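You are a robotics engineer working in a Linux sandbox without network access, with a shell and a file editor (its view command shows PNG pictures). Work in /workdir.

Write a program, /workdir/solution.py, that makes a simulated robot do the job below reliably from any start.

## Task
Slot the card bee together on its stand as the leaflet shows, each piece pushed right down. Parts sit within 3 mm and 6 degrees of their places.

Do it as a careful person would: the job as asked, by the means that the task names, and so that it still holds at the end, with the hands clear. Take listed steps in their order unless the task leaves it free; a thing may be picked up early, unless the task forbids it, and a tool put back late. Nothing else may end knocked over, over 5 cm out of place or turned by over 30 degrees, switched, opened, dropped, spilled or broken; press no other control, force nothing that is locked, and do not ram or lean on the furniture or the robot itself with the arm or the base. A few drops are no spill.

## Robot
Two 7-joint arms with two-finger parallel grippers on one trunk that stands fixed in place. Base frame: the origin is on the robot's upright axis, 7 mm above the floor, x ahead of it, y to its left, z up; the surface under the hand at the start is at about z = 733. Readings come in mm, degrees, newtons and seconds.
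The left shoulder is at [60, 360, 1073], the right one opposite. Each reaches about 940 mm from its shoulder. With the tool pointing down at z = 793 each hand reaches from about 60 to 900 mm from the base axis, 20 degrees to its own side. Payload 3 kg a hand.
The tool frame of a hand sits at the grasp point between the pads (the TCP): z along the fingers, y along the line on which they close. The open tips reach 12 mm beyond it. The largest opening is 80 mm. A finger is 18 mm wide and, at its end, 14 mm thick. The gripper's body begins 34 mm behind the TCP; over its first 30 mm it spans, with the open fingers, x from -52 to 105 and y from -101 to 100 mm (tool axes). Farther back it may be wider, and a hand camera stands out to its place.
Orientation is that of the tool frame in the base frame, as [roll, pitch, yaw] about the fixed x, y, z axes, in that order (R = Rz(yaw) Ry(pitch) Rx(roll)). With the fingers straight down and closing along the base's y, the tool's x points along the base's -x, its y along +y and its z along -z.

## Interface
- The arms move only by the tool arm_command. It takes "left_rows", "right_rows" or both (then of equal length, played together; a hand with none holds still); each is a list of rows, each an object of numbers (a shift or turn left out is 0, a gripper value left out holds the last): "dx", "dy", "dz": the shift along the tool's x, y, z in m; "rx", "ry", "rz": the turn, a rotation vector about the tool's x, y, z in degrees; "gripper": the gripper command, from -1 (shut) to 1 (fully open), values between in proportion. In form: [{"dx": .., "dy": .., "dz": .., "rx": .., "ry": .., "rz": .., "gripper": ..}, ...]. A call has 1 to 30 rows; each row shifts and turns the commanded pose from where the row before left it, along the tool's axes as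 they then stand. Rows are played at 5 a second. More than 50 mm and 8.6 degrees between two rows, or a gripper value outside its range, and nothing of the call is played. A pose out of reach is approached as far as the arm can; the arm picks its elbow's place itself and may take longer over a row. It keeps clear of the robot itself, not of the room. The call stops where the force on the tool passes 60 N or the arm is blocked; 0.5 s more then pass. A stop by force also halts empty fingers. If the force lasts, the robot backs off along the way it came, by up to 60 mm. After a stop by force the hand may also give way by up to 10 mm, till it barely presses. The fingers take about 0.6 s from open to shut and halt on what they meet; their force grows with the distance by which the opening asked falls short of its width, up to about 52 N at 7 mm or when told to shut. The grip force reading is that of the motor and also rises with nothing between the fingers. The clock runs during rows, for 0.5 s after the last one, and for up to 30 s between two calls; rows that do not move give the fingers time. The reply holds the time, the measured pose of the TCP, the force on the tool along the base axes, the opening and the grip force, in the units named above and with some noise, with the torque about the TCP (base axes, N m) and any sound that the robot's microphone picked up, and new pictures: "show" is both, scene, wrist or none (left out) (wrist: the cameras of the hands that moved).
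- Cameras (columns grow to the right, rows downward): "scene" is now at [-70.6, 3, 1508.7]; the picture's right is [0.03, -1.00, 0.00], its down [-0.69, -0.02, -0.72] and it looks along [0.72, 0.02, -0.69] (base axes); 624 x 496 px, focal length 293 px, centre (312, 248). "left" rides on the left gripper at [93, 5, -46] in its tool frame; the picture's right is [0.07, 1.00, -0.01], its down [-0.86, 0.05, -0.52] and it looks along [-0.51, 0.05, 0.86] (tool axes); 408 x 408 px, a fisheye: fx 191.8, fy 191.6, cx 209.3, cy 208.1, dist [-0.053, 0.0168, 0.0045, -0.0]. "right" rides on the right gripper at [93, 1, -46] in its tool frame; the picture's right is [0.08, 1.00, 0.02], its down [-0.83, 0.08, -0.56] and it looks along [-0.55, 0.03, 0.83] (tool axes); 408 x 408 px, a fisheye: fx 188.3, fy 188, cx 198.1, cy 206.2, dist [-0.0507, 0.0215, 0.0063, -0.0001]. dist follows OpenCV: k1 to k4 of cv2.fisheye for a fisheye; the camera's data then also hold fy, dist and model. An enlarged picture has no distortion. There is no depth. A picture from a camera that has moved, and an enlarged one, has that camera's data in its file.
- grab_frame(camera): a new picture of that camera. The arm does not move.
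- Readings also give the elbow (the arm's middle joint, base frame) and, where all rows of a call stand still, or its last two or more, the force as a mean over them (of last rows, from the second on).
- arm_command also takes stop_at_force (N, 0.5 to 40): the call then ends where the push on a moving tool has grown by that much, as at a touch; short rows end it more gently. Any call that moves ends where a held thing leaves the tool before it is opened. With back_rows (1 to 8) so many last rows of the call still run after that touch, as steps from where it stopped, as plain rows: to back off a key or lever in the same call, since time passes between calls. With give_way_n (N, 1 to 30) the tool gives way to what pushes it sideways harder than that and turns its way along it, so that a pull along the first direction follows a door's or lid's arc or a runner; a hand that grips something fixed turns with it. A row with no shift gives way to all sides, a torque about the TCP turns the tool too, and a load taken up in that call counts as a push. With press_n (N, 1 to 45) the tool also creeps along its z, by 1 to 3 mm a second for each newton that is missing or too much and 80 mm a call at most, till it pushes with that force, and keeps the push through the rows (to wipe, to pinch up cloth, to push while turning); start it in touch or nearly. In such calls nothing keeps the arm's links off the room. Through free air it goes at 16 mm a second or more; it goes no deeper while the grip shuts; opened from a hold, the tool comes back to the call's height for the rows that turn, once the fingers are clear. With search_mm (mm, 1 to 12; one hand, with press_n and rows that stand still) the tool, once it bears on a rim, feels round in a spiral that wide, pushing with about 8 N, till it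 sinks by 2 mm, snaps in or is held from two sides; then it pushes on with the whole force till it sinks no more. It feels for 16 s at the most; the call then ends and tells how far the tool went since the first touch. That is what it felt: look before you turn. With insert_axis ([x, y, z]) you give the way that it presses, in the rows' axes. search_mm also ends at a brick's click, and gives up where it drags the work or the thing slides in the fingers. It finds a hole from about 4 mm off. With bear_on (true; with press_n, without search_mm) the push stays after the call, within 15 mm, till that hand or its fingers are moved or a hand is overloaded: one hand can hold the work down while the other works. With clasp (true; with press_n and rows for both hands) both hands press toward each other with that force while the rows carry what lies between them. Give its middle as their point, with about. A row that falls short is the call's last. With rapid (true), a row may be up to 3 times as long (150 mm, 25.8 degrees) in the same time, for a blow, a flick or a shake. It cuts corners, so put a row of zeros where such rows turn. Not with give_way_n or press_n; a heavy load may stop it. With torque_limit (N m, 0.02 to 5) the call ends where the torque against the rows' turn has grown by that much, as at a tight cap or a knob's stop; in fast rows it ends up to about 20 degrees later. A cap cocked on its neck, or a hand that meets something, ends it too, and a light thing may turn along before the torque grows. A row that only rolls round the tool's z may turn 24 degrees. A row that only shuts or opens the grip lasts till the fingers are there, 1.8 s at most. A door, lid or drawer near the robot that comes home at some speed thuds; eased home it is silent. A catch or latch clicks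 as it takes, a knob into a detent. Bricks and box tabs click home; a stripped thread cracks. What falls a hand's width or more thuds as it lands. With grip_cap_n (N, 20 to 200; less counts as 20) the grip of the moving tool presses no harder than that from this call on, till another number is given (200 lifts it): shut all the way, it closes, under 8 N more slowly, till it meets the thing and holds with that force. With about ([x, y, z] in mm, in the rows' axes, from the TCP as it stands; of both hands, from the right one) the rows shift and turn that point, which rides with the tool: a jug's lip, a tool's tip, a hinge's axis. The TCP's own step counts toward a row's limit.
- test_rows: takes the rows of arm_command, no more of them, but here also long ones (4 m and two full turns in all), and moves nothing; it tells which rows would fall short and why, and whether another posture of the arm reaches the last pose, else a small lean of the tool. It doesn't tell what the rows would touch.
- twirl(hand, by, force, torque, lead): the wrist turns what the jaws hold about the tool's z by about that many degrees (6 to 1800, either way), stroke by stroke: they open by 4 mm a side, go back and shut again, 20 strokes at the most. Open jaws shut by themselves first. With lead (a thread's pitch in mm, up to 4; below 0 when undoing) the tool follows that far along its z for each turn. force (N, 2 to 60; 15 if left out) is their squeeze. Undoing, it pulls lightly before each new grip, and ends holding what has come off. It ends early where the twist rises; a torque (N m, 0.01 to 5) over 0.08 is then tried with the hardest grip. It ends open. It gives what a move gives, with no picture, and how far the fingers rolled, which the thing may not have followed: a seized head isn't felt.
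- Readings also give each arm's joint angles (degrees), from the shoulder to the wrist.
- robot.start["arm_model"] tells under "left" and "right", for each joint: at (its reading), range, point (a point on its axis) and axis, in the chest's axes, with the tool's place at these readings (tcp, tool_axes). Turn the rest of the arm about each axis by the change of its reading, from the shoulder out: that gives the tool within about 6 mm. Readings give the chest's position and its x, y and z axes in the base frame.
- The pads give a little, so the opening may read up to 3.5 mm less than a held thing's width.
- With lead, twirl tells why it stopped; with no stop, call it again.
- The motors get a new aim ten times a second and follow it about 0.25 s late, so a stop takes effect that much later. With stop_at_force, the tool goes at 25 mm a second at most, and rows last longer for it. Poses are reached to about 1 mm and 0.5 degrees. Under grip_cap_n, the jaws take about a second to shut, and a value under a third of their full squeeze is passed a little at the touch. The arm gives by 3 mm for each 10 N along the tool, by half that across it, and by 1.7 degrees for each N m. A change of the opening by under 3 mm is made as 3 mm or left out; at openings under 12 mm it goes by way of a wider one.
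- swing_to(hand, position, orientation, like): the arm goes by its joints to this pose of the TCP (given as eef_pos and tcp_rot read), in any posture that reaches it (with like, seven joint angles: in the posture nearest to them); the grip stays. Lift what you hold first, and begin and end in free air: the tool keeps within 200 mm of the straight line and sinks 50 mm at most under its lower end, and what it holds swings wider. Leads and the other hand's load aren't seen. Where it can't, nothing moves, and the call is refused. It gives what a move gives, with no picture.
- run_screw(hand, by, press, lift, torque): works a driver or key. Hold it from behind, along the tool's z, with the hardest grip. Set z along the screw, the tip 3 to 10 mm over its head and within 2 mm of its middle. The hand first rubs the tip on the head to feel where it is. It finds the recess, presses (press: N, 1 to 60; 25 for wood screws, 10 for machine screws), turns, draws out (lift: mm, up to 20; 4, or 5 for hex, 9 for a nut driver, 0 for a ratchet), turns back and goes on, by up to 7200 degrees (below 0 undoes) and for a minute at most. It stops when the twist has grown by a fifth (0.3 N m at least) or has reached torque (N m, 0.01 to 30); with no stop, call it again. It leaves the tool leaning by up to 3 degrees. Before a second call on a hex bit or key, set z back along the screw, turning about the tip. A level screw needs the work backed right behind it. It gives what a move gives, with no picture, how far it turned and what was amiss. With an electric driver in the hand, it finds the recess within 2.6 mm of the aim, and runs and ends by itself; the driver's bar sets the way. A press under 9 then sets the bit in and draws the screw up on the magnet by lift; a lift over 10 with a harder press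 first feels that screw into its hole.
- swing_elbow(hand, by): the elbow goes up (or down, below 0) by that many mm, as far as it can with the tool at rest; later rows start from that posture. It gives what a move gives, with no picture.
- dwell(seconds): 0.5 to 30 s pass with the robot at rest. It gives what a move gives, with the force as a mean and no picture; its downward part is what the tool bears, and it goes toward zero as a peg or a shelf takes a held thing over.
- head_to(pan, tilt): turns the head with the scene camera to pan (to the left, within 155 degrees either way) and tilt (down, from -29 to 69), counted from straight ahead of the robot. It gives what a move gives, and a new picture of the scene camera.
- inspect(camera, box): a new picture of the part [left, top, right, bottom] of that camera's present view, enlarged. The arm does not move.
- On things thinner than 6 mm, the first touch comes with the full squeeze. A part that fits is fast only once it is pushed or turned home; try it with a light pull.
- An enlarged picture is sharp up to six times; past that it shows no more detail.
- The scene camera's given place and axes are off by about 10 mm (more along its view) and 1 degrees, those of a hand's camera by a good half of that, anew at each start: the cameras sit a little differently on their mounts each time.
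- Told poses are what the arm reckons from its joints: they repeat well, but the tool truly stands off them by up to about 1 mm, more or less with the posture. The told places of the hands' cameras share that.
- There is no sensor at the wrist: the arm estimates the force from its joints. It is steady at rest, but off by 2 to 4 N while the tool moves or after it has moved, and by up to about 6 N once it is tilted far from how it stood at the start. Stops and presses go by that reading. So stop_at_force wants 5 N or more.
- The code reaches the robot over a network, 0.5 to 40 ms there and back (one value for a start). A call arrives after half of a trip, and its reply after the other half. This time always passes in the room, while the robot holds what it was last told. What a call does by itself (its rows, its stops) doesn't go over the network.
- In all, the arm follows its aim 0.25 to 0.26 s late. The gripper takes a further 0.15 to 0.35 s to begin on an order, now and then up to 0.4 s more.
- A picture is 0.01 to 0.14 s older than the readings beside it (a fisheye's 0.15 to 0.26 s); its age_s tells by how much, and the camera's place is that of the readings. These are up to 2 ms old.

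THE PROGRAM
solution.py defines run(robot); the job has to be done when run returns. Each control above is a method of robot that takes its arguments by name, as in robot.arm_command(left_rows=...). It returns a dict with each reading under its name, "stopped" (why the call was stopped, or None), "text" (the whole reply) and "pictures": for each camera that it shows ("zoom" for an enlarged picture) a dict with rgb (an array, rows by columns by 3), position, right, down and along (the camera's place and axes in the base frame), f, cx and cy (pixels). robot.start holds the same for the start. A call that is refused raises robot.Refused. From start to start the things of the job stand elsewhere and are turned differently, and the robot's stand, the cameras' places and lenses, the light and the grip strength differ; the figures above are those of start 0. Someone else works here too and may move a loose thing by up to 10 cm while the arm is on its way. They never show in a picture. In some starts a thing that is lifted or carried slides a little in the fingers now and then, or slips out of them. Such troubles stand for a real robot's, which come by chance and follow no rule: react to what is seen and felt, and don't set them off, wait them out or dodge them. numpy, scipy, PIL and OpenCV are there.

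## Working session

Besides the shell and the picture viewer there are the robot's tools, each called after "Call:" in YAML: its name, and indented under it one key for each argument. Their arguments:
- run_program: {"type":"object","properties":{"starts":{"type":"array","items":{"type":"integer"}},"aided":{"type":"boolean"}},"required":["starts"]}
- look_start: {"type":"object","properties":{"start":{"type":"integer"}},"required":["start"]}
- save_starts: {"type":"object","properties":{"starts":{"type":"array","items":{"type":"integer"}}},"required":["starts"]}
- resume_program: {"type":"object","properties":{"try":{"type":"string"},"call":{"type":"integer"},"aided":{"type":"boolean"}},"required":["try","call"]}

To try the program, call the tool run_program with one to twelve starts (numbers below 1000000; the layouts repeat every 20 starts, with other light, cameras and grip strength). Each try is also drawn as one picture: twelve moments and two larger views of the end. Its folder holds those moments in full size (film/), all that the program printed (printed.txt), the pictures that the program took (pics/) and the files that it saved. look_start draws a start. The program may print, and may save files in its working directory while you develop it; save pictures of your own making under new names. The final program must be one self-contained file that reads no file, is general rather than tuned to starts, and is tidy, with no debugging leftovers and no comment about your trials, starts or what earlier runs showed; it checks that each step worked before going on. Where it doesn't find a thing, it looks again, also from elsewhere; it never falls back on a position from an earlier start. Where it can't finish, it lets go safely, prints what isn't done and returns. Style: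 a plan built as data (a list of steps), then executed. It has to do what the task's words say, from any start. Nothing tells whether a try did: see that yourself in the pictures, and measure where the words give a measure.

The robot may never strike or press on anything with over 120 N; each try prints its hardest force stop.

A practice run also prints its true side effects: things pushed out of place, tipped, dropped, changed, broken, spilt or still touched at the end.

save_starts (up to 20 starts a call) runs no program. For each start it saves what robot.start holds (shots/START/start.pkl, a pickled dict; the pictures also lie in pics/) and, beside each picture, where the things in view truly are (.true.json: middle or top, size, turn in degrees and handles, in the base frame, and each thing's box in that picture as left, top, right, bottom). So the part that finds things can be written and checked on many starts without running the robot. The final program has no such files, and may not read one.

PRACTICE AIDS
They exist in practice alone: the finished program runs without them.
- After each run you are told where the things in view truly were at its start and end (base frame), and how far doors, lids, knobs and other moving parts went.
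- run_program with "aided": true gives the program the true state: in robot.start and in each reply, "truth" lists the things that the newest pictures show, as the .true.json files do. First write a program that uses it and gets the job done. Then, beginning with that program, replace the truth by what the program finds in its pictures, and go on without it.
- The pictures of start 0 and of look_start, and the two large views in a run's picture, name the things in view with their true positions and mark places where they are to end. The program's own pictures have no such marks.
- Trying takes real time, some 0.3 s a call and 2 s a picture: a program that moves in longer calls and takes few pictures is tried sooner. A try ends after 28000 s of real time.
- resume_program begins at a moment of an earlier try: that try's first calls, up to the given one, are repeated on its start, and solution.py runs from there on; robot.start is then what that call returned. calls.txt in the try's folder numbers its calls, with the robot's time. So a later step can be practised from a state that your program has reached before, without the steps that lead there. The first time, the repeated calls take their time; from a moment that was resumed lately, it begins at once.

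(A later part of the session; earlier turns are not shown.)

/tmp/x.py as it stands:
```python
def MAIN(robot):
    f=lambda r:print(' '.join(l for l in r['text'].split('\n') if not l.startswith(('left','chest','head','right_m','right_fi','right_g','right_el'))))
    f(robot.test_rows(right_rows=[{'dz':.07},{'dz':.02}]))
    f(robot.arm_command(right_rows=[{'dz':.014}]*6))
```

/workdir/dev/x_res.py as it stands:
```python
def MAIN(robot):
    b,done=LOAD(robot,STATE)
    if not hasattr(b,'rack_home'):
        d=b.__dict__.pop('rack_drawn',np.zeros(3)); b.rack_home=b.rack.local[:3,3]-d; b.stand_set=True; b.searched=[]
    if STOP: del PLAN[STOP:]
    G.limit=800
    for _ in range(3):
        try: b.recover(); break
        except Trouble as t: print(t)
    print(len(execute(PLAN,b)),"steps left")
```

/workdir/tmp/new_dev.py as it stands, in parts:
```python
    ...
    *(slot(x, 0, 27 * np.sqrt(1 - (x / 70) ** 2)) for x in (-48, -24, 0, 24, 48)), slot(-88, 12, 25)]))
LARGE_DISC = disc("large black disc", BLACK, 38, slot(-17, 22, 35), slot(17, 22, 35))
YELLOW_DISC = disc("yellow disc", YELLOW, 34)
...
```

```bash
cd /workdir && f(){ sed 's/[a-z]* joints allow[^]]*]//; s/  */ /g; s/\([0-9]\.[0-9][0-9]\)[0-9]*/\1/g' | cut -c1-170; }; grep -h -B4 "TROUBLE the left arm fell" runs/095_start110[47]/log.txt | f; for n in 1103 1107 1100 1104; do echo == $n; grep -E "INJECT|seek| slide |TROUBLE the [fy]|leant" runs/095_start$n/log.txt | f | sed 's/seek \([a-z]*\)[a-z ]*\[[^]]*\]/seek \1/; s/|[0-9]*s//; s/ black disc//; s/ piece//'; done
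```

```text
1380|1958s seek feeler piece [624. 0. 741.] [623.9 15.3 746.5] [-0.02, -0.19, 0.98] 0.82 [d105]
1381|1968s slide feeler piece -1.8 2.0 42 21 [ 5.1 -29.6]
1386|1975s ! arm_command {'stop_at_force': 6} stopped in row 21 (left hand): the force on the tool changed by as much as was asked; the commanded pose now lies on the row
1387|1978s stroke left [614.9 57.5 762.8] 100 42 26 -2.9 [ 0.5 -0.9 0.6] [ 1.5 1.1 -0.4]
1389|1979s TROUBLE the left arm fell short of its aim
--
233|440s miss [-90.8 830.6 7.1] -447.2
233|442s push large black disc [ 699.5 -133.6 736.3] [ 677. -172.6 736.3] 35
238|449s ! arm_command {'stop_at_force': 6} stopped in row 21 (left hand): the force on the tool changed by as much as was asked; the commanded pose now lies on the row's
244|455s stroke left [692.3 -98.2 748.3] 102 0 70 -2.2 [-0.1 0.2 -0.8] [-0.3 0.3 -0.1]
248|457s TROUBLE the left arm fell short of its aim
== 1103
85 INJECT body [692.7 -29. 109.9] rack 102.0 bee 155.0 0.0
128 seek body [658.1 -3.2 739.6] [0.01, -0.04, 1.0] 0.85 [d008]
134 slide body -1.8 2.0 20 20 [-20.5 -21.9]
182 seek body [634. -25.1 734.7] [0.0, 0.0, 1.0] 0.87 [d012]
243 seek body [590.8 -33.6 734.2] [0.0, -0.0, 1.0] 0.85 [d017]
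254 slide body -1.8 0.0 0 12 [-135.3 49.4]
302 seek body [462.4 -31.5 733.8] [0.0, 0.01, 1.0] 0.82 [d021]
470 INJECT large [497.2 34.2 100.2] rack 49.0 bee 95.0 0.0
515 seek large [516.4 62.2 739.5] [-0.15, -0.05, 0.99] 0.78 [d037]
521 slide large -1.8 3.33 42 10 [-23.4 5.4]
570 seek large [494.6 66.3 734. ] [-0.02, -0.01, 1.0] 0.84 [d041]
784 INJECT yellow disc [600.3 140.5 65.1] rack -69.0 bee 229.0 1.9
834 INJECT small [ 510.2 -124.4 161.6] rack 193.0 bee -26.0 0.0
876 seek small [ 495.5 -136.8 805.4] [-0.63, 0.77, 0.0] 0.95 [d068]
945 seek small [486.6 93.1 756.4] [0.98, 0.2, 0.0] 0.95 [d075]
963 INJECT small [532.6 18. 96.8] rack 49.0 bee 89.0 0.0
1004 seek small [509.3 47.2 755.6] [-0.75, -0.67, 0.01] 0.92 [d080]
1063 INJECT feeler [519.8 -70.6 150.2] rack 138.0 bee 16.0 0.0
1105 seek feeler [552.8 -51.9 761.3] [-0.38, 0.92, 0.01] 0.90 [d090]
1168 INJECT wing [668.6 389. 102.4] rack 48.0 bee 483.0 0.0
1210 seek wing [670.2 361.7 774.8] [-0.87, -0.49, 0.02] 0.86 [d101]
1289 ===== slide the rack back 
== 1107
46 slide [ 0 160 0] (True, True, True, 5)
147 INJECT large [522.7 -97.5 163.8] rack 119.0 bee 37.0 0.0
191 seek large [ 696.2 -132.8 736.3] [-0.01, 0.0, 1.0] 0.74 [d014]
285 seek large [ 677.7 -172.9 735.8] [-0.01, 0.0, 1.0] 0.79 [d021]
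367 seek large [530.3 -38.5 737.1] [-0.01, 0.0, 1.0] 0.80 [d028]
378 slide large -1.8 0.0 0 20 [-88.5 37.3]
425 seek large [444.5 -34.2 736.9] [-0.02, -0.0, 1.0] 0.82 [d032]
489 seek large [398. -24.8 736.7] [-0.03, -0.01, 1.0] 0.77 [d037]
500 slide large -1.8 0.0 42 18 [-42.2 50.8]
551 seek large [355.3 27.1 736.1] [-0.03, -0.01, 1.0] 0.75 [d041]
770 INJECT small [482.4 227.2 81.9] rack 47.0 bee 295.0 0.0
813 seek small [501.6 230.7 737.1] [-0.0, 0.0, 1.0] 0.86 [d066]
1043 INJECT feeler [564. -35. 118.4] rack 50.0 bee 101.0 0.0
1086 seek feeler [619.1 -40.5 766.9] [-0.13, -0.99, 0.0] 0.96 [d089]
1181 INJECT wing [519.6 375.8 110.8] rack 61.0 bee 447.0 0.0
1224 seek wing [496.5 351. 737.4] [-0.01, 0.0, 1.0] 0.94 [d104]
1388 ===== slide the rack back 
1390 slide [ 16 -152 0] (True, True, True, 12)
== 1100
120 INJECT large [608.7 148.5 90.6] rack -53.0 bee 262.0 0.0
162 seek large [608.7 149.7 773. ] [-0.27, 0.96, 0.01] 0.92 [d012]
218 INJECT yellow disc [554.2 -28.8 113.5] rack 47.0 bee 85.0 0.0
264 seek yellow [564. -1.5 735.3] [-0.0, -0.01, 1.0] 0.84 [d023]
285 INJECT yellow disc [564.7 -58.6 131.6] rack 47.0 bee 78.0 0.0
331 seek yellow [563.9 -2. 735.8] [-0.0, 0.0, 1.0] 0.72 [d029]
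342 seek yellow [533.9 -47. 736.6] [-0.03, -0.05, 1.0] 0.79 [d030]
360 slide yellow disc -1.8 0.0 0 21 [-74.8 123. ]
409 seek yellow [486.3 46.9 736. ] [0.0, -0.0, 1.0] 0.79 [d035]
420 seek yellow [510.9 -8.1 737.1] [0.02, -0.05, 1.0] 0.76 [d036]
614 TROUBLE the yellow disc did not slide along
655 seek yellow [513.2 4.8 735.5] [0.0, -0.0, 1.0] 0.82 [d052]
911 INJECT feeler [702.9 12.7 72.5] rack -30.0 bee 233.0 1.3
1017 INJECT wing [558.5 263. 100.5] rack 47.0 bee 356.0 0.0
1061 seek wing [565.7 243.6 740.2] [-0.07, 0.13, 0.99] 0.86 [d090]
1083 INJECT wing [614.2 40.8 101. ] rack -28.0 bee 176.0 0.0
1126 seek wing [566.1 243.9 739.6] [-0.07, 0.14, 0.99] 0.86 [d096]
1136 seek wing [620.6 30.8 753.7] [-0.01, -0.0, 1.0] 0.84 [d097]
1142 slide wing -1.8 2.0 20 8 [41.4 43.4]
1189 seek wing [609.9 289.4 735.9] [-0.01, 0.0, 1.0] 0.93 [d101]
1316 slide wing -1.8 1.0 -20 54 [-86.4 -25.3]
1365 seek wing [586. 15.2 742. ] [-0.2, -0.06, 0.98] 0.86 [d113]
1366 slide wing -1.8 2.0 20 12 [ 38.8 -132.4]
1414 seek wing [638.5 -76. 739.5] [0.03, -0.1, 1.0] 0.84 [d116]
1415 slide wing -1.8 2.0 20 4 [29.2 -7. ]
1462 seek wing [669.1 -81.3 735.8] [0.0, 0.01, 1.0] 0.94 [d119]
1528 seek wing [ 571.7 -101.1 734.8] [-0.01, -0.0, 1.0] 0.91 [d124]
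1541 slide wing -1.8 0.0 0 23 [-92.7 110.2]
1590 seek wing [489.1 16.5 736. ] [-0.01, -0.01, 1.0] 0.93 [d128]
1730 ===== slide the rack back 
== 1104
46 slide [-40 280 0] (True, True, True, 4)
149 INJECT large [567.8 -85. 157.2] rack 122.0 bee 67.0 0.0
192 seek large [701. -72.3 740.2] [-0.0, -0.0, 1.0] 0.77 [d014]
411 INJECT yellow disc [501.5 -19.7 90.3] rack 72.0 bee 50.0 0.0
455 seek yellow [516.7 -5.7 740. ] [0.01, -0.01, 1.0] 0.83 [d034]
476 INJECT yellow disc [ 491.2 -144. 175.1] rack 191.0 bee -28.0 0.0
517 seek feeler [659.2 58.5 760.3] [0.03, 0.33, 0.94] 0.87 [d040]
528 seek yellow [516.2 -5.6 740.8] [0.0, 0.01, 1.0] 0.81 [d041]
539 seek yellow [680.6 -1.8 744.8] [-0.02, -0.13, 0.99] 0.78 [d042]
768 slide yellow disc -1.8 2.0 0 29 [-41.8 4.1]
816 seek yellow [639.6 -7.2 740.2] [-0.0, -0.0, 1.0] 0.84 [d061]
989 INJECT small [535.1 290.5 78.3] rack 30.0 bee 361.0 0.0
1030 seek small [413. 303.9 763.8] [-0.1, -0.99, 0.0] 0.94 [d078]
1089 INJECT small [532.7 -44.9 101.6] rack 87.0 bee 52.0 0.0
1134 seek small [360.2 -85.1 763.1] [-0.42, 0.91, 0.0] 0.97 [d088]
1184 slide feeler -1.8 2.0 20 40 [-143.3 14.5]
1234 seek feeler [640.4 63.9 748.2] [-0.01, -0.0, 1.0] 0.80 [d096]
1235 slide feeler -1.8 0.0 0 25 [ -3. -29.8]
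1283 seek feeler [632.9 47.4 748.4] [-0.0, -0.0, 1.0] 0.77 [d099]
1284 slide feeler -1.8 0.0 -20 52 [-26.9 -73.2]
1332 seek feeler [621.9 19.1 747. ] [-0.02, -0.2, 0.98] 0.79 [d102]
1333 slide feeler -1.8 2.0 20 31 [ -5.4 -59.8]
1380 seek feeler [623.9 15.3 746.5] [-0.02, -0.19, 0.98] 0.82 [d105]
1381 slide feeler -1.8 2.0 42 21 [ 5.1 -29.6]
1431 seek feeler [626.1 10.8 746. ] [-0.02, -0.17, 0.98] 0.84 [d108]
1437 slide feeler -1.8 1.0 0 25 [ 9.2 -53.2]
1484 seek feeler [629.5 6.9 744.8] [0.15, -0.18, 0.97] 0.87 [d112]
1485 slide feeler -1.8 1.0 0 23 [-14.4 -39.4]
1532 seek feeler [629.9 3. 744.8] [0.14, -0.17, 0.98] 0.89 [d115]
1533 slide feeler -1.8 1.0 20 23 [-14.4 -39.4]
1580 seek feeler [630.2 0.7 744.8] [0.17, -0.15, 0.97] 0.88 [d118]
1581 slide feeler -1.8 1.0 0 24 [ -4.3 -47.8]
1628 seek feeler [631.3 -3.8 744.8] [0.17, -0.14, 0.98] 0.88 [d121]
1629 slide feeler -1.8 1.0 0 20 [ -3.7 -41.8]
1676 seek feeler [628.2 -9.9 740.8] [0.0, -0.01, 1.0] 0.90 [d124]
1689 slide feeler -1.8 0.0 -20 10 [-125.5 11.1]
1739 seek feeler [526.1 -45.2 739.8] [-0.01, -0.0, 1.0] 0.89 [d128]
1756 slide feeler -1.8 0.0 42 14 [-95.7 7.5]
1804 seek feeler [431.2 -38.4 739.5] [-0.01, 0.0, 1.0] 0.90 [d132]
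1817 slide feeler -1.8 0.0 42 33 [-33.6 70.4]
1866 seek feeler [417.5 21.8 739.4] [-0.01, -0.01, 1.0] 0.85 [d136]
1866 TROUBLE the feeler does not come free
1903 seek feeler [417.1 21.8 739.4] [-0.01, -0.01, 1.0] 0.90 [d139]
2049 INJECT feeler [394.1 523.7 37.6] rack 272.0 bee 599.0 10.5
2091 seek feeler [472.1 418.6 740.1] [-0.0, -0.0, 1.0] 0.83 [d152]
```

```bash
cd /workdir && ls && wc -l src/* && cat dev/mk.sh && cat dev/res.sh
```

```text
dev
pics
runs
shots
solution.py
src
src_032
src_033
src_047
src_049
src_054
src_059
src_076
src_087
start0
tmp
   335 src/a_geometry.py
   387 src/b_vision.py
   173 src/c_robot.py
   523 src/d_scene.py
   660 src/e_handling.py
   428 src/f_job.py
  2506 total
#!/bin/sh
# dev build: sources + harness + optional test main
cd /workdir && cat src/?_*.py dev/harness.py $@ > solution.py && python -c "import solution"
#!/bin/sh
# res.sh RUN CALL [STOP]
cd /workdir; (cat dev/x_res.py; echo "STATE='/workdir/runs/$1/state$2.pkl'; STOP=${3:-0}") > /tmp/x.py; sh dev/mk.sh /tmp/x.py
```

```bash
cd /workdir && cat src/c_robot.py
```

```text
# ---------------------------------------------------------------------------- the arms

NEAREST, REACH = 305.0, 778.0
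FULL_STRETCH = 716.0
WRIST_OFFSET, WRIST_RADIUS = 88.0, 56.0
ROW_GRAIN = np.array([0.1, 0.1, 0.1, 0.01, 0.01, 0.01])


def pointing_down(place, heading):
    """The tool pose with the fingers straight down and the hand's camera towards `heading`."""
    return shift(*place) @ turn("z", heading) @ turn("x", 180)


def pressing(spot, heading, lean):
    """The tool pose in which the finger tips rest on the spot by one edge, slanting towards `heading`."""
    return pointing_down(spot, heading) @ turn("y", lean) @ shift(x=FINGER.high[0] * np.sign(lean), z=-TIP)


def hand_heading(pose):
    return heading_of(pose[:3, 0] + np.cross(UP, pose[:3, 1]))


def hand_tilt(pose):
    return angle_between(pose[:3, 2], -UP)


def wrist_of(pose):
    return moved(pose, (0, 0, -210))


def hand_parts(pose, opening):
    fingers = [Part(FINGER, local=pose @ turn("z", side) @ shift(y=opening / 2)) for side in (0, 180)]
    return fingers + [Part(PALM, local=pose)]


class Arm:
    """One arm. Every move starts from the measured pose, so errors do not add up."""

    def __init__(self, robot, name):
        self.robot, self.name = robot, name
        self.side = 1 if name == "left" else -1
        self.shoulder = np.array([60.0, 360.0 * self.side, 1073.0])
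        self.tool, self.swaying = Frame(), False
        self.read(robot.start)
        self.lens = robot.start["pictures"][name]
        self.camera_in_tool = np.linalg.inv(self.tool.pose) @ camera_pose(self.lens)

    def read(self, reply):
        self.tool.local = shift(*reply[self.name + "_eef_pos"]) @ turn("xyz", reply[self.name + "_tcp_rot"])
        self.opening = reply[self.name + "_grip_width"]
        self.force = np.array(reply[self.name + "_ft_force"])
        self.elbow = np.array(reply[self.name + "_elbow"])
        self.joints = reply[self.name + "_joint angles"]

    @property
    def parts(self):
        """The two fingers, the palm and the links, as they stand now."""
        ends = self.shoulder, wrist_of(self.tool.pose)
        return hand_parts(self.tool.pose, self.opening) + [
            Part(LINK, local=shift(*self.elbow) @ turn_onto(UP, end - self.elbow)) for end in ends]

    def play(self, rows, **options):
        """Plays the rows; False if they were stopped."""
        for first in range(0, len(rows), 30):
            reply = self.robot.arm_command(**{self.name + "_rows": rows[first:first + 30]}, **options)
            self.read(reply)
            self.swaying = any(abs(rows[-1].get(axis, 0)) > 0.002 for axis in ("dx", "dy", "dz"))
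            if reply["stopped"]:
                return False
        return True

    def poses_between(self, start, end, pace, twist):
        """Poses on the way to `end`: straight, but round the shoulder, and turning as the wrist allows."""
        swing = self.wrist_turn(end) - self.wrist_turn(start) + self.bearing(end) - self.bearing(start)
        halfway = shift(*(end - start)[:3, 3] / 2) @ about(start[:3, 3], turn("z", swing / 2)) @ start
        legs = itertools.pairwise([start, end] if abs(swing) < 120 else [start, halfway, end])
        least = min(NEAREST, self.distance_to(start[:3, 3]), self.distance_to(end[:3, 3]))
        return [self.outwards(pose, max(0, least - self.distance_to(pose[:3, 3])))
                for leg in legs for pose in poses_along(*leg, pace, twist)]

    def poses_through(self, waypoints, pace, twist):
        poses = [self.tool.pose]
        for waypoint in waypoints:
            poses += self.poses_between(poses[-1], waypoint, pace, twist)
        return poses[1:]

    def rows_through(self, waypoints, pace, twist):
        """The arm rounds its rows, so each one makes up for the rounding of those before it."""
        rows, reached = [], self.tool.pose
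        for pose in self.poses_through(waypoints, pace, twist):
            step = np.rint(step_between(reached, pose) / ROW_GRAIN) * ROW_GRAIN
            reached = reached @ poses_from(step)
            rows.append(dict(zip(("dx", "dy", "dz", "rx", "ry", "rz"), (step / (1000, 1000, 1000, 1, 1, 1)).tolist())))
        return rows

    def move(self, *waypoints, pace=40.0, twist=8.0, **options):
        """Moves through the poses by `pace` mm and `twist` degrees a row; False if it was stopped."""
        way = map(self.within_reach, self.poses_through(waypoints, pace, twist))
        return self.play(self.rows_through(way, 1.2 * pace, 1.05 * twist), **options)

    def go(self, *waypoints, **options):
        """Moves where nothing should stop the arm."""
        if not self.move(*waypoints, **options):
            raise Trouble(f"the {self.name} arm was stopped on its way")
        if norm(self.tool.place - waypoints[-1][:3, 3]) > 12:
            raise Trouble(f"the {self.name} arm fell short of its aim")

    def rise(self, height, pace):
        self.go(shift(z=height) @ self.tool.pose, pace=pace)

    def settle(self, pose, within=(0.35, 0.35, 0.8)):
        """Corrects what is left of a move."""
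        for _ in range(4):
            miss = np.abs(step_between(self.tool.pose, pose))
            if (miss[:3] < within).all() and miss[3:].max() < 0.6:
                return
            self.go(pose, pace=5)

    def grip(self, opening, **options):
        if not opening or abs(opening - self.opening) > 1:
            self.play([{"gripper": opening / 40 - 1}], **options)

    def straighten(self, pose):
        """Swings the arm back to its plain posture, with the elbow on top, if the upper arm has twisted."""
        if abs(self.joints[2]) > 45:
            before = self.joints  # DEBUG
            plain = [-self.side * self.bearing(pose), 0, 0, 135, 0, 50, self.side * self.wrist_turn(pose) - 45]
            with contextlib.suppress(self.robot.Refused):
                self.read(self.robot.swing_to(
                    hand=self.name, position=pose[:3, 3].tolist(), like=np.array(plain).tolist(),
                    orientation=Rotation.from_matrix(pose[:3, :3]).as_euler("xyz", degrees=True).tolist()))
            DEBUG('straighten', self.name, before, self.joints)

    def raise_elbow(self):
        with contextlib.suppress(self.robot.Refused):
            self.read(self.robot.swing_elbow(hand=self.name, by=200))

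    def bearing(self, pose):
        return heading_of(pose[:3, 3] - self.shoulder)

    def wrist_turn(self, pose):
        """How far the wrist is turned from the middle of its range with the tool at this pose."""
        return wrapped(hand_heading(pose) - self.bearing(pose) - (180 - 45 * self.side))

    def distance_to(self, place):
        return norm((place - self.shoulder)[..., :2])

    def wrist_axle(self, pose):
        """Points along the joint that bends the wrist; it lies beside the tool's axis, towards the shoulder."""
        axis = unit(np.cross(pose[:3, 2], self.shoulder - wrist_of(pose)))
        return wrist_of(pose) + WRIST_OFFSET * np.cross(axis, pose[:3, 2]) + np.outer(range(-75, 76, 25), axis)

    def stretch(self, pose):
        """How far that joint is from the shoulder with the tool at this pose."""
        way = (wrist_of(pose) - self.shoulder) @ pose[:3, :3]
        return np.hypot(norm(way[:2]) - WRIST_OFFSET, way[2])

    def outwards(self, pose, distance):
        return shift(*distance * towards(self.bearing(pose))) @ pose

    def within_reach(self, pose):
        """The pose, drawn towards the shoulder if the arm is too short for it."""
        return self.outwards(pose, min(0, FULL_STRETCH - self.stretch(pose)))

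    def reaches(self, pose):
        return (self.stretch(pose) < FULL_STRETCH - 6 and self.distance_to(wrist_of(pose)) > NEAREST
                and abs(self.wrist_turn(pose)) < 150)

    def could_follow(self, waypoints):
        rows = self.rows_through(waypoints, 2000, 90)
        return "short" not in self.robot.test_rows(**{self.name + "_rows": rows})["text"]
```

```bash
cd /workdir && cat src/e_handling.py
```

```text
# ---------------------------------------------------------------------------- handling the pieces

# Where the finger tips go on each kind of piece: beside its middle line, and above the end of its slot.
Grip = namedtuple("Grip", "beside above")
GRIPS = {BODY: Grip((-12,), 10), LARGE_DISC: Grip((0,), 28.5), YELLOW_DISC: Grip((-15, 15), 18),
         SMALL_DISC: Grip((-14, 14), 13), FEELERS: Grip((-17, 17), 31), WING: Grip((0,), 50)}
PICK_OPENING, RELEASE_OPENING, WIDE_OPENING, PUSH_OPENINGS = 12.0, 7.5, 24.0, (26.0, 6.0)
LIFT = 22.0
SKEW = 20.0
SHARPEST_TURN = 2.8  # degrees for each mm: a pushed piece turns only while it travels
SKIM, HOVER = -0.8, -1.8


def planar(vectors):
    """Vectors seen from above, as complex numbers."""
    return vectors[..., 0] + 1j * vectors[..., 1]


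def spatial(number):
    return np.array([number.real, number.imag, 0.0])


# A way to guide a lying piece by its rim: the tool pose just clear of it, the one that bears on it, and the opening.
Cradle = namedtuple("Cradle", "clear bearing opening")


class Cradles:
    """The ways to set both open finger tips against the rim of a lying piece, without squeezing it."""

    def __init__(self, piece):
        self.piece = piece
        axes = np.exp(1j * np.radians(np.arange(0, 180, 6)))[:, None]
        lanes, half = np.arange(-piece.shape.radius - 20, piece.shape.radius + 20), FINGER.high[0]
        rim = piece.outside(piece.shape.edges.points[piece.shape.edges.colours == RIM])
        rim = (planar(rim - piece.middle) / axes)[:, None]
        across = np.where(np.abs(rim.real - lanes[:, None]) < half, rim.imag, np.nan)
        sides = np.array([np.fmin.reduce(across, axis=-1), np.fmax.reduce(across, axis=-1)])
        ahead, behind = (np.arctan((np.roll(sides, -step, axis=-1) - sides) / step) for step in (4, -4))
        normals = np.exp(0.5j * (ahead + behind)) * np.reshape((1j, -1j), (2, 1, 1))
        usable = ((np.abs(ahead - behind) < 0.6).all(axis=0) & (np.abs(normals.sum(axis=0)) > 0.9)
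                  & (np.abs(sides[1] - sides[0] - 46) < 32))
        self.normals = (normals * axes)[:, usable]
        self.contacts = ((lanes + half * np.clip(5 * normals.real, -1, 1) + 1j * sides) * axes)[:, usable]
        self.spots = ((lanes + 1j * sides.mean(axis=0)) * axes)[usable]
        self.headings = np.broadcast_to(np.angle(axes, deg=True), usable.shape)[usable]
        self.openings = (sides[1] - sides[0])[usable]

    def suiting(self, twist, exact):
        """Those that guide the piece along a twist, the best first."""
        piece = self.piece
        travel = planar(moved(twist, piece.middle))
        force, moment = travel / abs(travel), twist[1, 0] / abs(travel) * (0.6 * piece.shape.radius) ** 2
        slant = abs(np.angle(force / planar(piece.pose[:3, 2]), deg=True))
        if piece.shape is FEELERS:
            return self.for_feelers(slant, moment)
        if piece.shape is BODY:
            return itertools.chain(self.for_body(slant, moment, exact), self.forked(force, moment))
        return self.forked(force, moment)

    def tips_at(self, x, z, swing=0):
        return pressing(self.piece.outside((x, 0, z)), heading_of(self.piece.pose[:, 2]) + swing, 0)

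    def for_feelers(self, slant, moment):
        """Their rim is too fine for a V: the tips go astride the foot, or one behind each knob."""
        size = self.piece.size.value
        if slant < 75:
            yield Cradle(self.tips_at(0, 7), self.tips_at(0, 20), 22 * size + 4.5)
        if slant > 165 and abs(moment) < 6:
            behind = FEELERS.high[2] + FINGER.high[0] / size
            yield Cradle(self.tips_at(0, behind + 5), self.tips_at(0, behind), 38 * size - 12)

    def for_body(self, slant, moment, exact):
        """It goes top first with the tips behind its tab, and any way, though not exactly, by its neck."""
        if slant < 15 and abs(moment) < 16:
            behind = BODY.low[2] - FINGER.high[0] / self.piece.size.value
            yield Cradle(self.tips_at(-14, behind - 5), self.tips_at(-14, behind), 16)
        if not exact:
            yield Cradle(self.tips_at(-62, 0, 90), self.tips_at(-62, 0, 90), 38 * self.piece.size.value + 4.5)

    def forked(self, force, moment):
        """The tips form a V that gives this force and moment with little friction."""
        moments = moment + np.reshape((-1, 1), (2, 1, 1)) * (0.4 * abs(moment) + 6)
        span = self.contacts[1] - self.contacts[0]
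        second = span / np.abs(span) * (np.linspace(-1.2, 1.2, 25)[:, None]
                                        + 1j * (moments - (self.contacts[0].conj() * force).imag) / np.abs(span))
        slants = np.abs(np.angle([(force - second) / self.normals[0], second / self.normals[1]], deg=True))
        slants = slants.max(axis=0).min(axis=1).max(axis=0)
        order = np.argsort(slants + 10 * np.abs(np.abs(self.normals.sum(axis=0)) - 1.3) + 200 / self.openings)
        for index in order[slants[order] < 26][:60:6]:
            pose = pressing(self.piece.middle + spatial(self.spots[index]), self.headings[index], 0)
            yield Cradle(shift(*-7 * unit(spatial(self.normals[:, index].sum()))) @ pose, pose, self.openings[index])


class Handler(Workshop):
    """Gets a piece into the fingers, however it stands or lies, and carries it."""

    def holding(self):
        return 0.8 < self.arm.opening < 4.4

    # -- a piece that stands

    def holds_on(self, piece, leans=(0, -25, 25, -50, 50)):
        """The ways to hold a piece for slotting it in, as tool poses in its frame."""
        grip = GRIPS[piece.shape]
        spots = [np.multiply((x, 0, grip.above), self.size.value) for x in grip.beside]
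        return [shift(*spot) @ turn("y", lean) @ pointing_down(TIP * UP, flip)
                for spot in spots for lean in leans for flip in (0, 180)]

    def merit_of(self, piece, pose, opening):
        """How well the hand gets to this pose at the piece; minus infinity if it does not, or failed there twice."""
        failures = sum(np.abs(step_between(pose, failed)).max() < 8 for failed in self.failed_grips)
        if failures > 1 or hand_tilt(pose) > 55 or not self.gets_to(pose, self.others(piece)):
            return -np.inf
        approach = [pose @ shift(z=-back) for back in (0, 12, 30, 60)]
        room = self.hand_clearance(approach, opening, self.others(piece) + [self.slab]).min()
        if room < 0:
            return -np.inf
        return (min(room, 3) - hand_tilt(pose) / 6 - abs(self.arm.wrist_turn(pose)) / 200
                - self.arm.distance_to(pose[:3, 3]) / 100)

    def is_wedged(self, piece):
        """Whether the piece stands with its slot on a rail of the rack, and so would take the rack along."""
        return self.rack.distance(piece.outside([(0, y, piece.shape.low[2] + 7) for y in range(-2, 3)])).max() < 0.7

    def best_hold(self, piece, seats):
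        """The hold that suits both where the piece stands and one of the seats, or None."""
        if piece.upper_normal[2] > 0.5:
            return None
        options = []
        for hold in self.holds_on(piece):
            merit = self.merit_of(piece, piece.pose @ hold, PICK_OPENING - 2)
            if merit > -np.inf and self.is_wedged(piece):
                merit += self.rack.inside(moved(piece.pose @ hold, (20, 0, -60)))[1] / 2  # room for the other hand
            if merit > -np.inf:
                merit += max(self.merit_of(piece, seat @ hold, RELEASE_OPENING) for seat in seats)
                options.append((merit, hold))
        merit, hold = max(options, key=lambda option: option[0], default=(-np.inf, None))
        return hold if merit > -np.inf else None

    def look_aslant(self, piece, pose):
        """A view of the piece's face from beside and above a tool pose at it."""
        sides = [shift(z=100) @ pose @ shift(y=side) for side in (-90, 90)]
        aside = min(sides, key=lambda side: self.arm.distance_to(side[:3, 3]) - 5 * side[2, 3])
        if norm((self.arm.tool.pose - pose)[:2, 3]) < 30:
            self.arm.go(shift(z=100) @ pose, aside)
        else:
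            self.travel(self.arm, aside)
        return self.look(self.arm, piece.middle, piece.shape.radius + 25 if piece.parent is self.table else 110)

    def take(self, piece, hold, opening=PICK_OPENING):
        """Grips a standing piece by its faces, well centred so that nothing is jolted."""
        arm, name = self.arm, piece.shape.name
        self.failed_grips.append(piece.pose @ hold)
        arm.grip(opening)
        views = [self.look_aslant(piece, piece.pose @ hold)]
        before = piece.pose  # DEBUG
        base = next(base for base in (self.rack, self.stand, piece) if piece.rides_on(base))
        self.fit(self.riders(base), views, {base: 2.5 * along_table(base)}, 8, 400)
        self.fit([piece], views, {piece: (1, 1, 0.5, 2, 1, 2)}, 5, 400)
        if self.belief(piece, views) < SEEN:
            DEBUG('take0', name, step_between(before, piece.pose), self.belief(piece, views), views=views)
            raise Trouble(f"the {name} is not where it was")
        arm.go(piece.pose @ hold @ shift(z=-70), piece.pose @ hold @ shift(z=-34), pace=25)
        arm.settle(piece.pose @ hold @ shift(z=-32), (1, 0.6, 3))
        views.append(self.look(arm, piece.middle + 10 * UP, 55))
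        middle = piece.pose  # DEBUG
        self.fit(self.riders(base), views, {base: (1.5, 1.5, 0.4, 0, 0, 0.75), views[0].stance: 2 * ARM_ERROR}, 5, 400)
        foot = piece.shape.low[2]
        leanings = [piece.pose @ shift(z=foot) @ turn("x", lean) @ shift(z=-foot) for lean in (0, -2, 2, -4, 4)]
        self.try_poses(piece, views, leanings, (0.8, 1.6, 0.8, 1.6, 0.8, 2.5))
        self.fit([piece], views, {piece: (0.5, 1, 0.5, 1, 0.5, 1.5), views[0].stance: ARM_ERROR}, 2, 1)
        DEBUG('take', name, step_between(before, middle), step_between(middle, piece.pose), views[0].stance.place, [round(self.belief(piece, [v]), 2) for v in views], round(hand_tilt(piece.pose @ hold)), views=views)
        if self.belief(piece, views[1:]) < SEEN:
            raise Trouble(f"the {name} is not where it was")
        if not arm.move(piece.pose @ hold @ shift(z=-26), piece.pose @ hold, pace=5, stop_at_force=8):
            raise Trouble(f"the fingers met something at the {name}")
        arm.settle(piece.pose @ hold, (1.0, 0.25, 1.0))
        self.close_on(piece)
        self.failed_grips.clear()

    def close_on(self, piece):
        arm, opening = self.arm, self.arm.opening
        piece.put(piece.pose, arm.tool)
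        arm.grip(0, grip_cap_n=60)
        if arm.opening > CARD + 1.4:  # a piece that is gripped askew needs room to swing
            arm.move(shift(z=12) @ arm.tool.pose, pace=3)
        if not self.holding():
            DEBUG('grip', arm.opening)
            arm.grip(opening)
            self.lose(piece)
            raise Trouble(f"the {piece.shape.name} is not alone between the fingers")
        normal = piece.local[:3, 1]
        piece.local = turn_onto(normal, (0, np.sign(normal[1]), 0)) @ piece.local
        piece.local[1, 3] = 0

    # -- a piece in the fingers

    def presses_beside(self):
        """Where the other hand can come from and hold the rack down beside this one; the best leverage first."""
        tops = RACK.faces.points[(RACK.faces.normals[:, 2] > 0) & (RACK.faces.points[:, :2] * (1, -1) > 30).all(axis=1)]
        tops = tops[np.unique(tops // (20, 6, 4), axis=0, return_index=True)[1]]
        things = self.things + hand_parts(shift(z=25) @ self.arm.tool.pose, CARD) + self.arm.parts[:3]
        for spot in self.rack.outside(tops[np.argsort(-tops[:, 1] - tops[:, 0] / 20)]):
            for swing in (0, 30, 60):
                press = pressing(spot, heading_of(-self.rack.pose[:, 1]) + swing, -18)
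                aside = shift(*100 * self.rack.pose[:3, 0]) @ press @ shift(z=-220)
                way = [aside, *poses_along(aside, press @ shift(z=-30), 50, 90), press @ shift(z=-12)]
                if (self.helper.reaches(press) and self.hand_clearance(way, 0, things).min() > 5
                        and self.helper.could_follow(way)):
                    yield aside, press

    def rock_loose(self, piece):
        """Works the held piece upwards by rocking it under a light pull, so that it comes off without a jerk."""
        arm, start, resting = self.arm, self.arm.tool.place, self.arm.force
        pivot = piece.local @ shift(z=piece.shape.low[2] + 6)
        rocking = [pivot @ turn("x", angle) @ np.linalg.inv(pivot) for angle in (4, -4, 4, -4, 0)]
        line = arm.tool.pose[:3, :3] @ unit(pivot[:3, 3])
        for wanted in np.linspace(12, 21, 24):
            height, pull = arm.tool.place[2] - start[2], arm.force - resting
            DEBUG('pull', arm.tool.place - start, pull)
            if height > LIFT or (height > 7 and pull @ line < 5):
                break
            arm.move(*shift(*(pull - wanted * line) / 5) @ arm.tool.pose @ rocking, pace=5, twist=4.5)
        arm.move(shift(z=10) @ arm.tool.pose, pace=1.5, stop_at_force=12)

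    def pull_off(self, piece, aside, press):
        """Draws a wedged piece off the rack while the other hand holds that down."""
        helper = self.helper
        self.travel(helper, aside)
        helper.grip(0)
        if self.touch_down(helper, press) is None:
            raise Trouble("the rack is not under the fingers")
        helper.move(shift(z=-18) @ helper.tool.pose, pace=1.5)  # the arm gives: this presses with about 30 N
        DEBUG('holding down', self.rack.inside(helper.tool.place), hand_heading(press), helper.force)
        self.rock_loose(piece)
        helper.move(shift(z=26) @ helper.tool.pose, pace=2)
        helper.move(press @ shift(z=-30), aside, pace=20)

    def square_to_holder(self, piece, foot):
        """Turns the held piece upright and in line with the rails, so that it does not bind between them."""
        normal = piece.pose[:3, 1]
        square = max((sign * axis for axis in self.rack.pose[:3, :2].T for sign in (-1, 1)), key=normal.dot)
        DEBUG('askew', self.rack.inside(foot), step_between(np.eye(4), turn_onto(normal, square))[3:], self.rack.distance(piece.skin).min())
        if angle_between(normal, square) < 9:
            self.arm.move(about(foot, turn_onto(normal, square)) @ self.arm.tool.pose, pace=3, twist=2)

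    def rack_stayed(self, foot, lift):
        """Whether the rack fits the hand's picture better where it stood than lifted by one spot."""
        view, merits = self.look(self.arm, foot + lift, 60), []
        for spot in (foot, foot + lift):
            pivot = Frame(local=shift(*spot))
            rack = Part(RACK, self.size, pivot, shift(*-foot) @ self.rack.pose)
            things = [rack if thing is self.rack else thing for thing in self.things]
            fit([(rack, view)], {pivot: (1.5, 1.5, 1.5, 3, 3, 2)}, things, 8)
            merits.append(agreement(rack, [view], things))
        DEBUG('drawn', np.round(merits, 2).tolist(), views=[view])
        return merits[0] >= merits[1]
< truncated lines 260-403 >
...lf.size.value), piece.middle + star])
        costs = fares(spots, toll)
        left = dijkstra(costs, indices=1)
        swing = wrapped(heading_of(goal[:, 2]) - heading_of(piece.pose[:, 2]))
        legs = [(left[index] + 2 * abs(wrapped(swing - part)), index, part) for index in range(1, len(spots))
                for part in {np.clip(swing, -100, 100), swing / 2, 0, -35, 35}
                if abs(part) / SHARPEST_TURN + 8 < norm(spots[index] - spots[0]) < 300
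                and (index == 1 or self.inland(spots[index]) > 45)]
        legs.sort(key=lambda leg: leg[0] + 0.7 * costs[0, leg[1]] + self.variety.uniform(0, 25))
        hemmed_in = self.off_rack(piece.middle) + self.off_bee(piece.middle) < 220
        for rest, index, part in legs:
            if (left[index] < left[0] - 25) if hemmed_in else (rest < left[0] + 2 * abs(swing) + 100):
                yield shift(*(spots[index] - spots[0])[:2]) @ about(piece.middle, turn("z", part))

    def is_flat(self, piece):
        return piece.skin[:, 2].max() < self.table.place[2] + 2 * CARD

    def push_to(self, piece, place):
        """Pushes a lying piece to about a place; False if it was not moved."""
        for leg in range(12):
            way = (place - piece.middle)[:2]
            if norm(way) < 70 or not self.push(piece, self.legs_towards(piece, shift(*way) @ piece.pose)):
                break
        return leg > 0

    def clear_way_for(self, piece):
        """Pushes aside the other fallen pieces that lie between this one and the left corner."""
        def remoteness(piece):
            return norm(piece.middle - self.bay)

        siding = self.slab.outside((320, -120, 0))
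        for other in sorted(filter(self.is_flat, self.others(piece)), key=remoteness):
            if remoteness(other) < remoteness(piece) + 50 and norm(other.middle - siding) > 120:
                self.push_to(other, siding)

    def brink_grip(self, piece):
        """The level tool pose for taking a piece at the front or the left edge, and that edge."""
        margin = max(piece.shape.high[0], -piece.shape.low[0]) + 35
        options = []
        for inward, along, heading in (((1, 0, 0), (0, -1, 0), -SKEW), ((0, -1, 0), (1, 0, 0), SKEW - 90)):
            spot = np.multiply(along, margin) + CARD / 2 * UP
            pose = self.slab.pose @ pointing_down(spot, heading - 90) @ turn("x", 90) @ shift(z=-TIP - 7.5)
            edge = (np.multiply(along, margin - 25), np.multiply(along, margin + 110)), inward
            if self.gets_level_to(pose):
                leeway = sum(self.gets_level_to(pose @ shift(x=aside)) for aside in (-35, 35))
                options.append((1000 * leeway - abs(self.arm.distance_to(pose[:3, 3]) - 400), pose, edge))
        if not options:
            raise Trouble("the table's edge is out of reach")
        _, pose, edge = max(options, key=lambda option: option[0])
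        return np.linalg.inv(self.slab.pose) @ pose, edge

    def gets_level_to(self, pose):
        return self.arm.could_follow([one @ shift(z=-45) for one in self.raising(pose, 70)[::-1]] + [pose])

    @staticmethod
    def raising(pose, length):
        """Tool poses that raise a lying piece like a lid, about a line `length` ahead of the level hand."""
        ahead, hinge = pose[:3, 2], moved(pose, (0, 0, length))
        axis = unit(np.cross(UP, ahead))
        return [shift(*(60 * ahead + 10 * UP) * angle / 90) @ about(hinge, poses_from([0, 0, 0, *angle * axis])) @ pose
                for angle in range(0, 91, 18)]

    def sight_edge(self, ends, inward):
        view = self.look_from(self.arm, self.slab.outside(np.mean(ends, axis=0)), 180 if inward[1] else 90, 280, 150)
        before = self.slab.pose  # DEBUG
        self.find_table_edge(view, ends, inward, np.arange(-40, 40, 1.0), np.arange(-2, 2.1, 0.5))
        self.fit([self.slab], [view], {self.slab: 2 * ON_TABLE}, 5)
        DEBUG('edge', inward, step_between(before, self.slab.pose), views=[view], extra=[self.slab])

    def push_to_brink(self, piece):
        """Pushes a lying piece till its top juts over the table's edge; returns the hold there, or None."""
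        level, edge = self.brink_grip(piece)
        self.sight_edge(*edge)
        holds = [hold for hold in self.holds_on(piece, [0]) if (piece.pose @ hold)[2, 1] * level[2, 1] > 0]

        def short_of_brink(hold, distance):
            return self.slab.pose @ level @ shift(z=distance) @ np.linalg.inv(hold)

        hold = max(holds, key=lambda hold: self.inland(moved(short_of_brink(hold, 0), piece.shape.middle)))
        for _ in range(18):
            pose = piece.pose @ hold
            miss = step_between(self.slab.pose @ level, pose)
            gap = -self.inland(moved(pose, [(-9, 0, TIP), (9, 0, TIP)])).max()
            DEBUG('miss', miss[::2], round(gap, 1))
            lined_up = abs(miss[4]) < 11 + miss[2] / 15 and abs(miss[0]) < 25 and miss[2] < 110
            if lined_up and (gap < 2 or self.gets_level_to(pose)):
                if 2 < gap < 7:
                    return hold
                aim = pose @ shift(z=gap - 4.5 + 10 * (gap < -25))
                motions = [aim @ turn("y", -share * miss[4]) @ np.linalg.inv(pose) for share in (1, 0.5, 0)]
                view = self.push(piece, motions, exact=gap < 2)
                if view:
                    self.fit([self.slab], [view], {self.slab: ON_TABLE}, 3)
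                    continue
            if not self.push(piece, self.legs_towards(piece, short_of_brink(hold, 75))):
                break
        return None

    def take_at_brink(self, piece):
        """Takes a lying piece by its faces at the table's edge. The right arm only passes it on to the left."""
        arm = self.arm
        if arm.side < 0:
            return self.push_to(piece, self.bay)
        self.clear_way_for(piece)
        hold = self.push_to_brink(piece)
        if hold is None:
            return False
        pose = shift(z=1) @ piece.pose @ hold
        arc = self.raising(pose, hold[2, 3] - piece.shape.low[2] * self.size.value)
        arm.grip(WIDE_OPENING)
        self.travel(arm, arc[-1] @ shift(z=-45))
        arm.go(*(one @ shift(z=-45) for one in arc[::-1]), twist=6)
        arm.settle(pose @ shift(z=-40), (1, 1, 2))
        arm.move(pose, pace=5, stop_at_force=10)
        self.close_on(piece)
        arm.go(*(shift(z=4) @ one for one in arc), pace=12, twist=6)
        arm.raise_elbow()
        return True

    # -- a piece that leans or is lodged

    def slides_of(self, piece):
        """Straight slides towards the bare table, the better ones first: the way, its shifts, and the gain at each."""
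        base = self.rack if self.off_rack(piece.middle) < self.off_bee(piece.middle) else self.stand
        slides, skin = [], piece.skin[::3]
        for heading in heading_of(base.pose[:, 0]) + np.arange(0, 360, 15):
            shifts = np.array([shift(*length * towards(heading)) for length in range(0, 150, 6)])
            room, middles = self.clearance(skin, shifts, self.others(piece)), swept(shifts, [piece.middle])[:, 0]
            too_far = np.minimum(*(arm.distance_to(middles) for arm in self.arms)) - (REACH - 110)
            gains = (np.minimum(self.off_work(swept(shifts, skin)), 50).mean(axis=1) - np.arange(len(shifts))
                     + np.minimum(self.off_bee(middles), 130) / 3 - np.maximum(too_far, 0))
            if self.is_flat(piece):
                gains += np.minimum(self.off_bee(middles), 80) / 2 - np.maximum(self.inland(middles), 140) / 3
            free = (room > min(-2.5, room[0] - 1)) & (self.inland(middles) > 45)
            smooth = room > min(-1.2, room[0] - 0.5)
            odds = np.cumprod(free) * (0.3 + 0.7 * np.cumprod(smooth))
            slides.append((towards(heading), shifts, (gains - gains[0]) * odds))
        slides.sort(key=lambda slide: -slide[2].max() * self.variety.uniform(0.8, 1))
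        return [slide for slide in slides[:10] if slide[2].max() > max(3, slides[0][2].max() / 3)]

    def slide_from(self, piece, spots, shifts, gains, opening, depth, overlap=0):
        """Makes a slide with the finger tips on the first of the spots at which the hand has room for it."""
        def has_room(poses, things):
            rooms = self.hand_clearance(poses, opening, things + [self.slab])
            return [room > 1.2 and self.gets_to(pose, things + [self.slab]) for pose, room in zip(poses, rooms)]

        for lean in (12 * (depth > 0), -20, 20, -42, 42, 51):
            poses = np.array([pressing(spot, heading_of(shifts[1, :, 3]) + swing, lean)
                              for swing in (0, 180, 30, -150, -30, 150, 90, -90) for spot in spots])
            for pose in poses[has_room(poses, self.others(piece) + [piece] * (depth < 0))][:6]:
                met = self.hand_clearance(shifts[:6] @ shift(z=overlap) @ pose, opening, [piece]) < 0.3
                way = shifts @ shifts[np.argmax(met)] @ pose
                gained = gains * np.cumprod(has_room([pose @ shift(z=-25), *way], self.others(piece)))[1:] * met.any()
                best, above = np.argmax(gained), shift(z=160) @ pose @ shift(z=-100)
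                if gained[best] > max(3, gains.max() / 3) and self.arm.could_follow([above, pose, way[best]]):
                    DEBUG('slide', piece.shape.name, round(depth, 1), overlap, lean, round(gained.max()), shifts[best, :2, 3])
                    self.stroke([pose, way[best]], opening, depth, 4)
                    piece.put(shifts[best] @ piece.pose, self.table)
                    return True
        return False

    def shove_clear(self, piece):
        """Pushes a piece by its rim off what it lies on or against, with the tips as far down as there is room."""
        middle_plane, slides = piece.outside(piece.shape.skin * (1, 0, 1)), self.slides_of(piece)
        central, off_centre = [(14, 0), (22, 0), (7, 0), (14, -7), (14, 7)], [(16, -14), (16, 14), (28, -18), (28, 18)]
        for offsets, sink, opening in itertools.product((central, off_centre), (16, 10, 6, 3, 0), PUSH_OPENINGS):
            for way, shifts, gains in slides:
                lane = middle_plane[np.abs((middle_plane - piece.middle) @ np.cross(UP, way)) < 10]
                rear = lane[lane @ way < (lane @ way).min() + 3].mean(axis=0) - sink * UP
                spots = [rear - back * way + aside * np.cross(UP, way) for back, aside in offsets]
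                if (rear[2] > self.table.place[2]
                        and self.slide_from(piece, spots, shifts, gains, opening, HOVER, sink / 3)):
                    return True
        return False

    def drag_clear(self, piece):
        """Draws a piece a short way by a light press on its face, where its rim is out of reach."""
        faces = piece.shape.faces
        inner = (faces.normals @ piece.pose[2, :3] > 0.6) & (piece.shape.solids[0].flat_distance(faces.points) < -4)
        spots = piece.outside(faces.points[inner])
        spread = spots[np.argsort(norm(spots - piece.middle) + 4 * spots[:, 2])][::len(spots) // 8 + 1]
        freest = spots[np.argsort(-self.off_work(spots))][:len(spots) // 5 + 1]
        spots = np.vstack([spread, self.variety.permutation(freest)[:6]])
        depth = self.variety.uniform(1, 3)
        return inner.any() and any(self.slide_from(piece, spots, shifts[:6], gains[:6], min(PUSH_OPENINGS), depth)
                                   for _, shifts, gains in self.slides_of(piece)[:4])

    def pinches_on(self, piece):
        """Ways to pinch whatever part of a piece is uppermost, as tool poses."""
        normal, skin = piece.upper_normal, piece.skin
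        level = unit(np.cross(normal, UP))
        plane = np.eye(4)
        plane[:3] = np.c_[level, normal, np.cross(level, normal), piece.middle]
        slant = 90 - angle_between(normal, UP)
        for lean, across in itertools.product((0, -25, 25), (0, -10, 10, -20, 20, -40, 40)):
            lane = plane @ turn("y", lean) @ shift(x=across)
            points = moved(np.linalg.inv(lane), skin)
            top = points[np.abs(points[:, 0]) < 3, 2].max(initial=-999)
            if (piece.distance(moved(lane, [(x, 0, top - 7) for x in (-3, 0, 3)])) < 0).sum() >= 2:
                for mismatch, flip in itertools.product({min(slant, limit) for limit in (0, 12, 25)}, (0, 180)):
                    yield lane @ shift(z=top - 6) @ turn("x", -mismatch) @ pointing_down((TIP - 7) * UP, flip)

    def fish_out(self, piece):
        """Pinches a piece that cannot be used as it stands, and lays it on the bare table."""
        options = [(self.merit_of(piece, pose, 18) - norm((pose[:3, 3] - piece.middle)[:2]) / 30
                    - 20 * abs(pose[:3, 2] @ piece.upper_normal), pose) for pose in self.pinches_on(piece)]
        merit, pose = max(options, key=lambda option: option[0], default=(-np.inf, None))
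        if merit == -np.inf:
            return False
        self.take(piece, np.linalg.inv(piece.pose) @ pose, 18)
        self.lift(piece)
        self.lay_down(piece)
        return True

    def lay_down(self, piece):
        """Lays the held piece on the arm's free place, tipping it away from the edges."""
        arm = self.arm
        pose = pointing_down(self.bay, 225) @ turn("x", -25)
        lowest = moved(pose @ piece.local, piece.shape.skin * self.size.value)[:, 2].min()
        pose = shift(z=max(self.table.place[2] - lowest + 2, 25)) @ pose
        self.carry(piece, shift(z=20) @ pose)
        arm.move(pose, pace=4, stop_at_force=8)
        arm.grip(70)
        self.lose(piece)
        arm.rise(60, pace=15)

    def retrieve(self, piece):
        """Brings a piece that cannot be taken as it is a stage further, in the best way for which there is room."""
        flat, place = self.is_flat(piece), piece.middle
        try:
            for action in (self.take_at_brink if flat else self.fish_out, self.shove_clear, self.drag_clear,
                           self.widen_gap):
                for self.arm, self.helper in (self.arms, self.arms[::-1]):
                    self.park_both()
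                    if action(piece) or norm(piece.middle - place) > 25:
                        return
        finally:
            self.arm, self.helper = self.arms
        raise Trouble(f"there is no room for the fingers at the {piece.shape.name}")

    def fetch(self, piece, seats):
        """Gets the piece into the fingers so that it can be put into one of the seats."""
        if self.held:
            self.lay_down(self.held)
            self.take_stock()
        for _ in range(8):
            if piece not in self.things:
                raise Trouble(f"the {piece.shape.name} was not found")
            hold = self.best_hold(piece, seats)
            if hold is None:
                self.retrieve(piece)
            else:
                self.take(piece, hold)
            if self.held:
                self.lift(piece)
                return
            self.take_stock()
        raise Trouble(f"the {piece.shape.name} does not come free")
```

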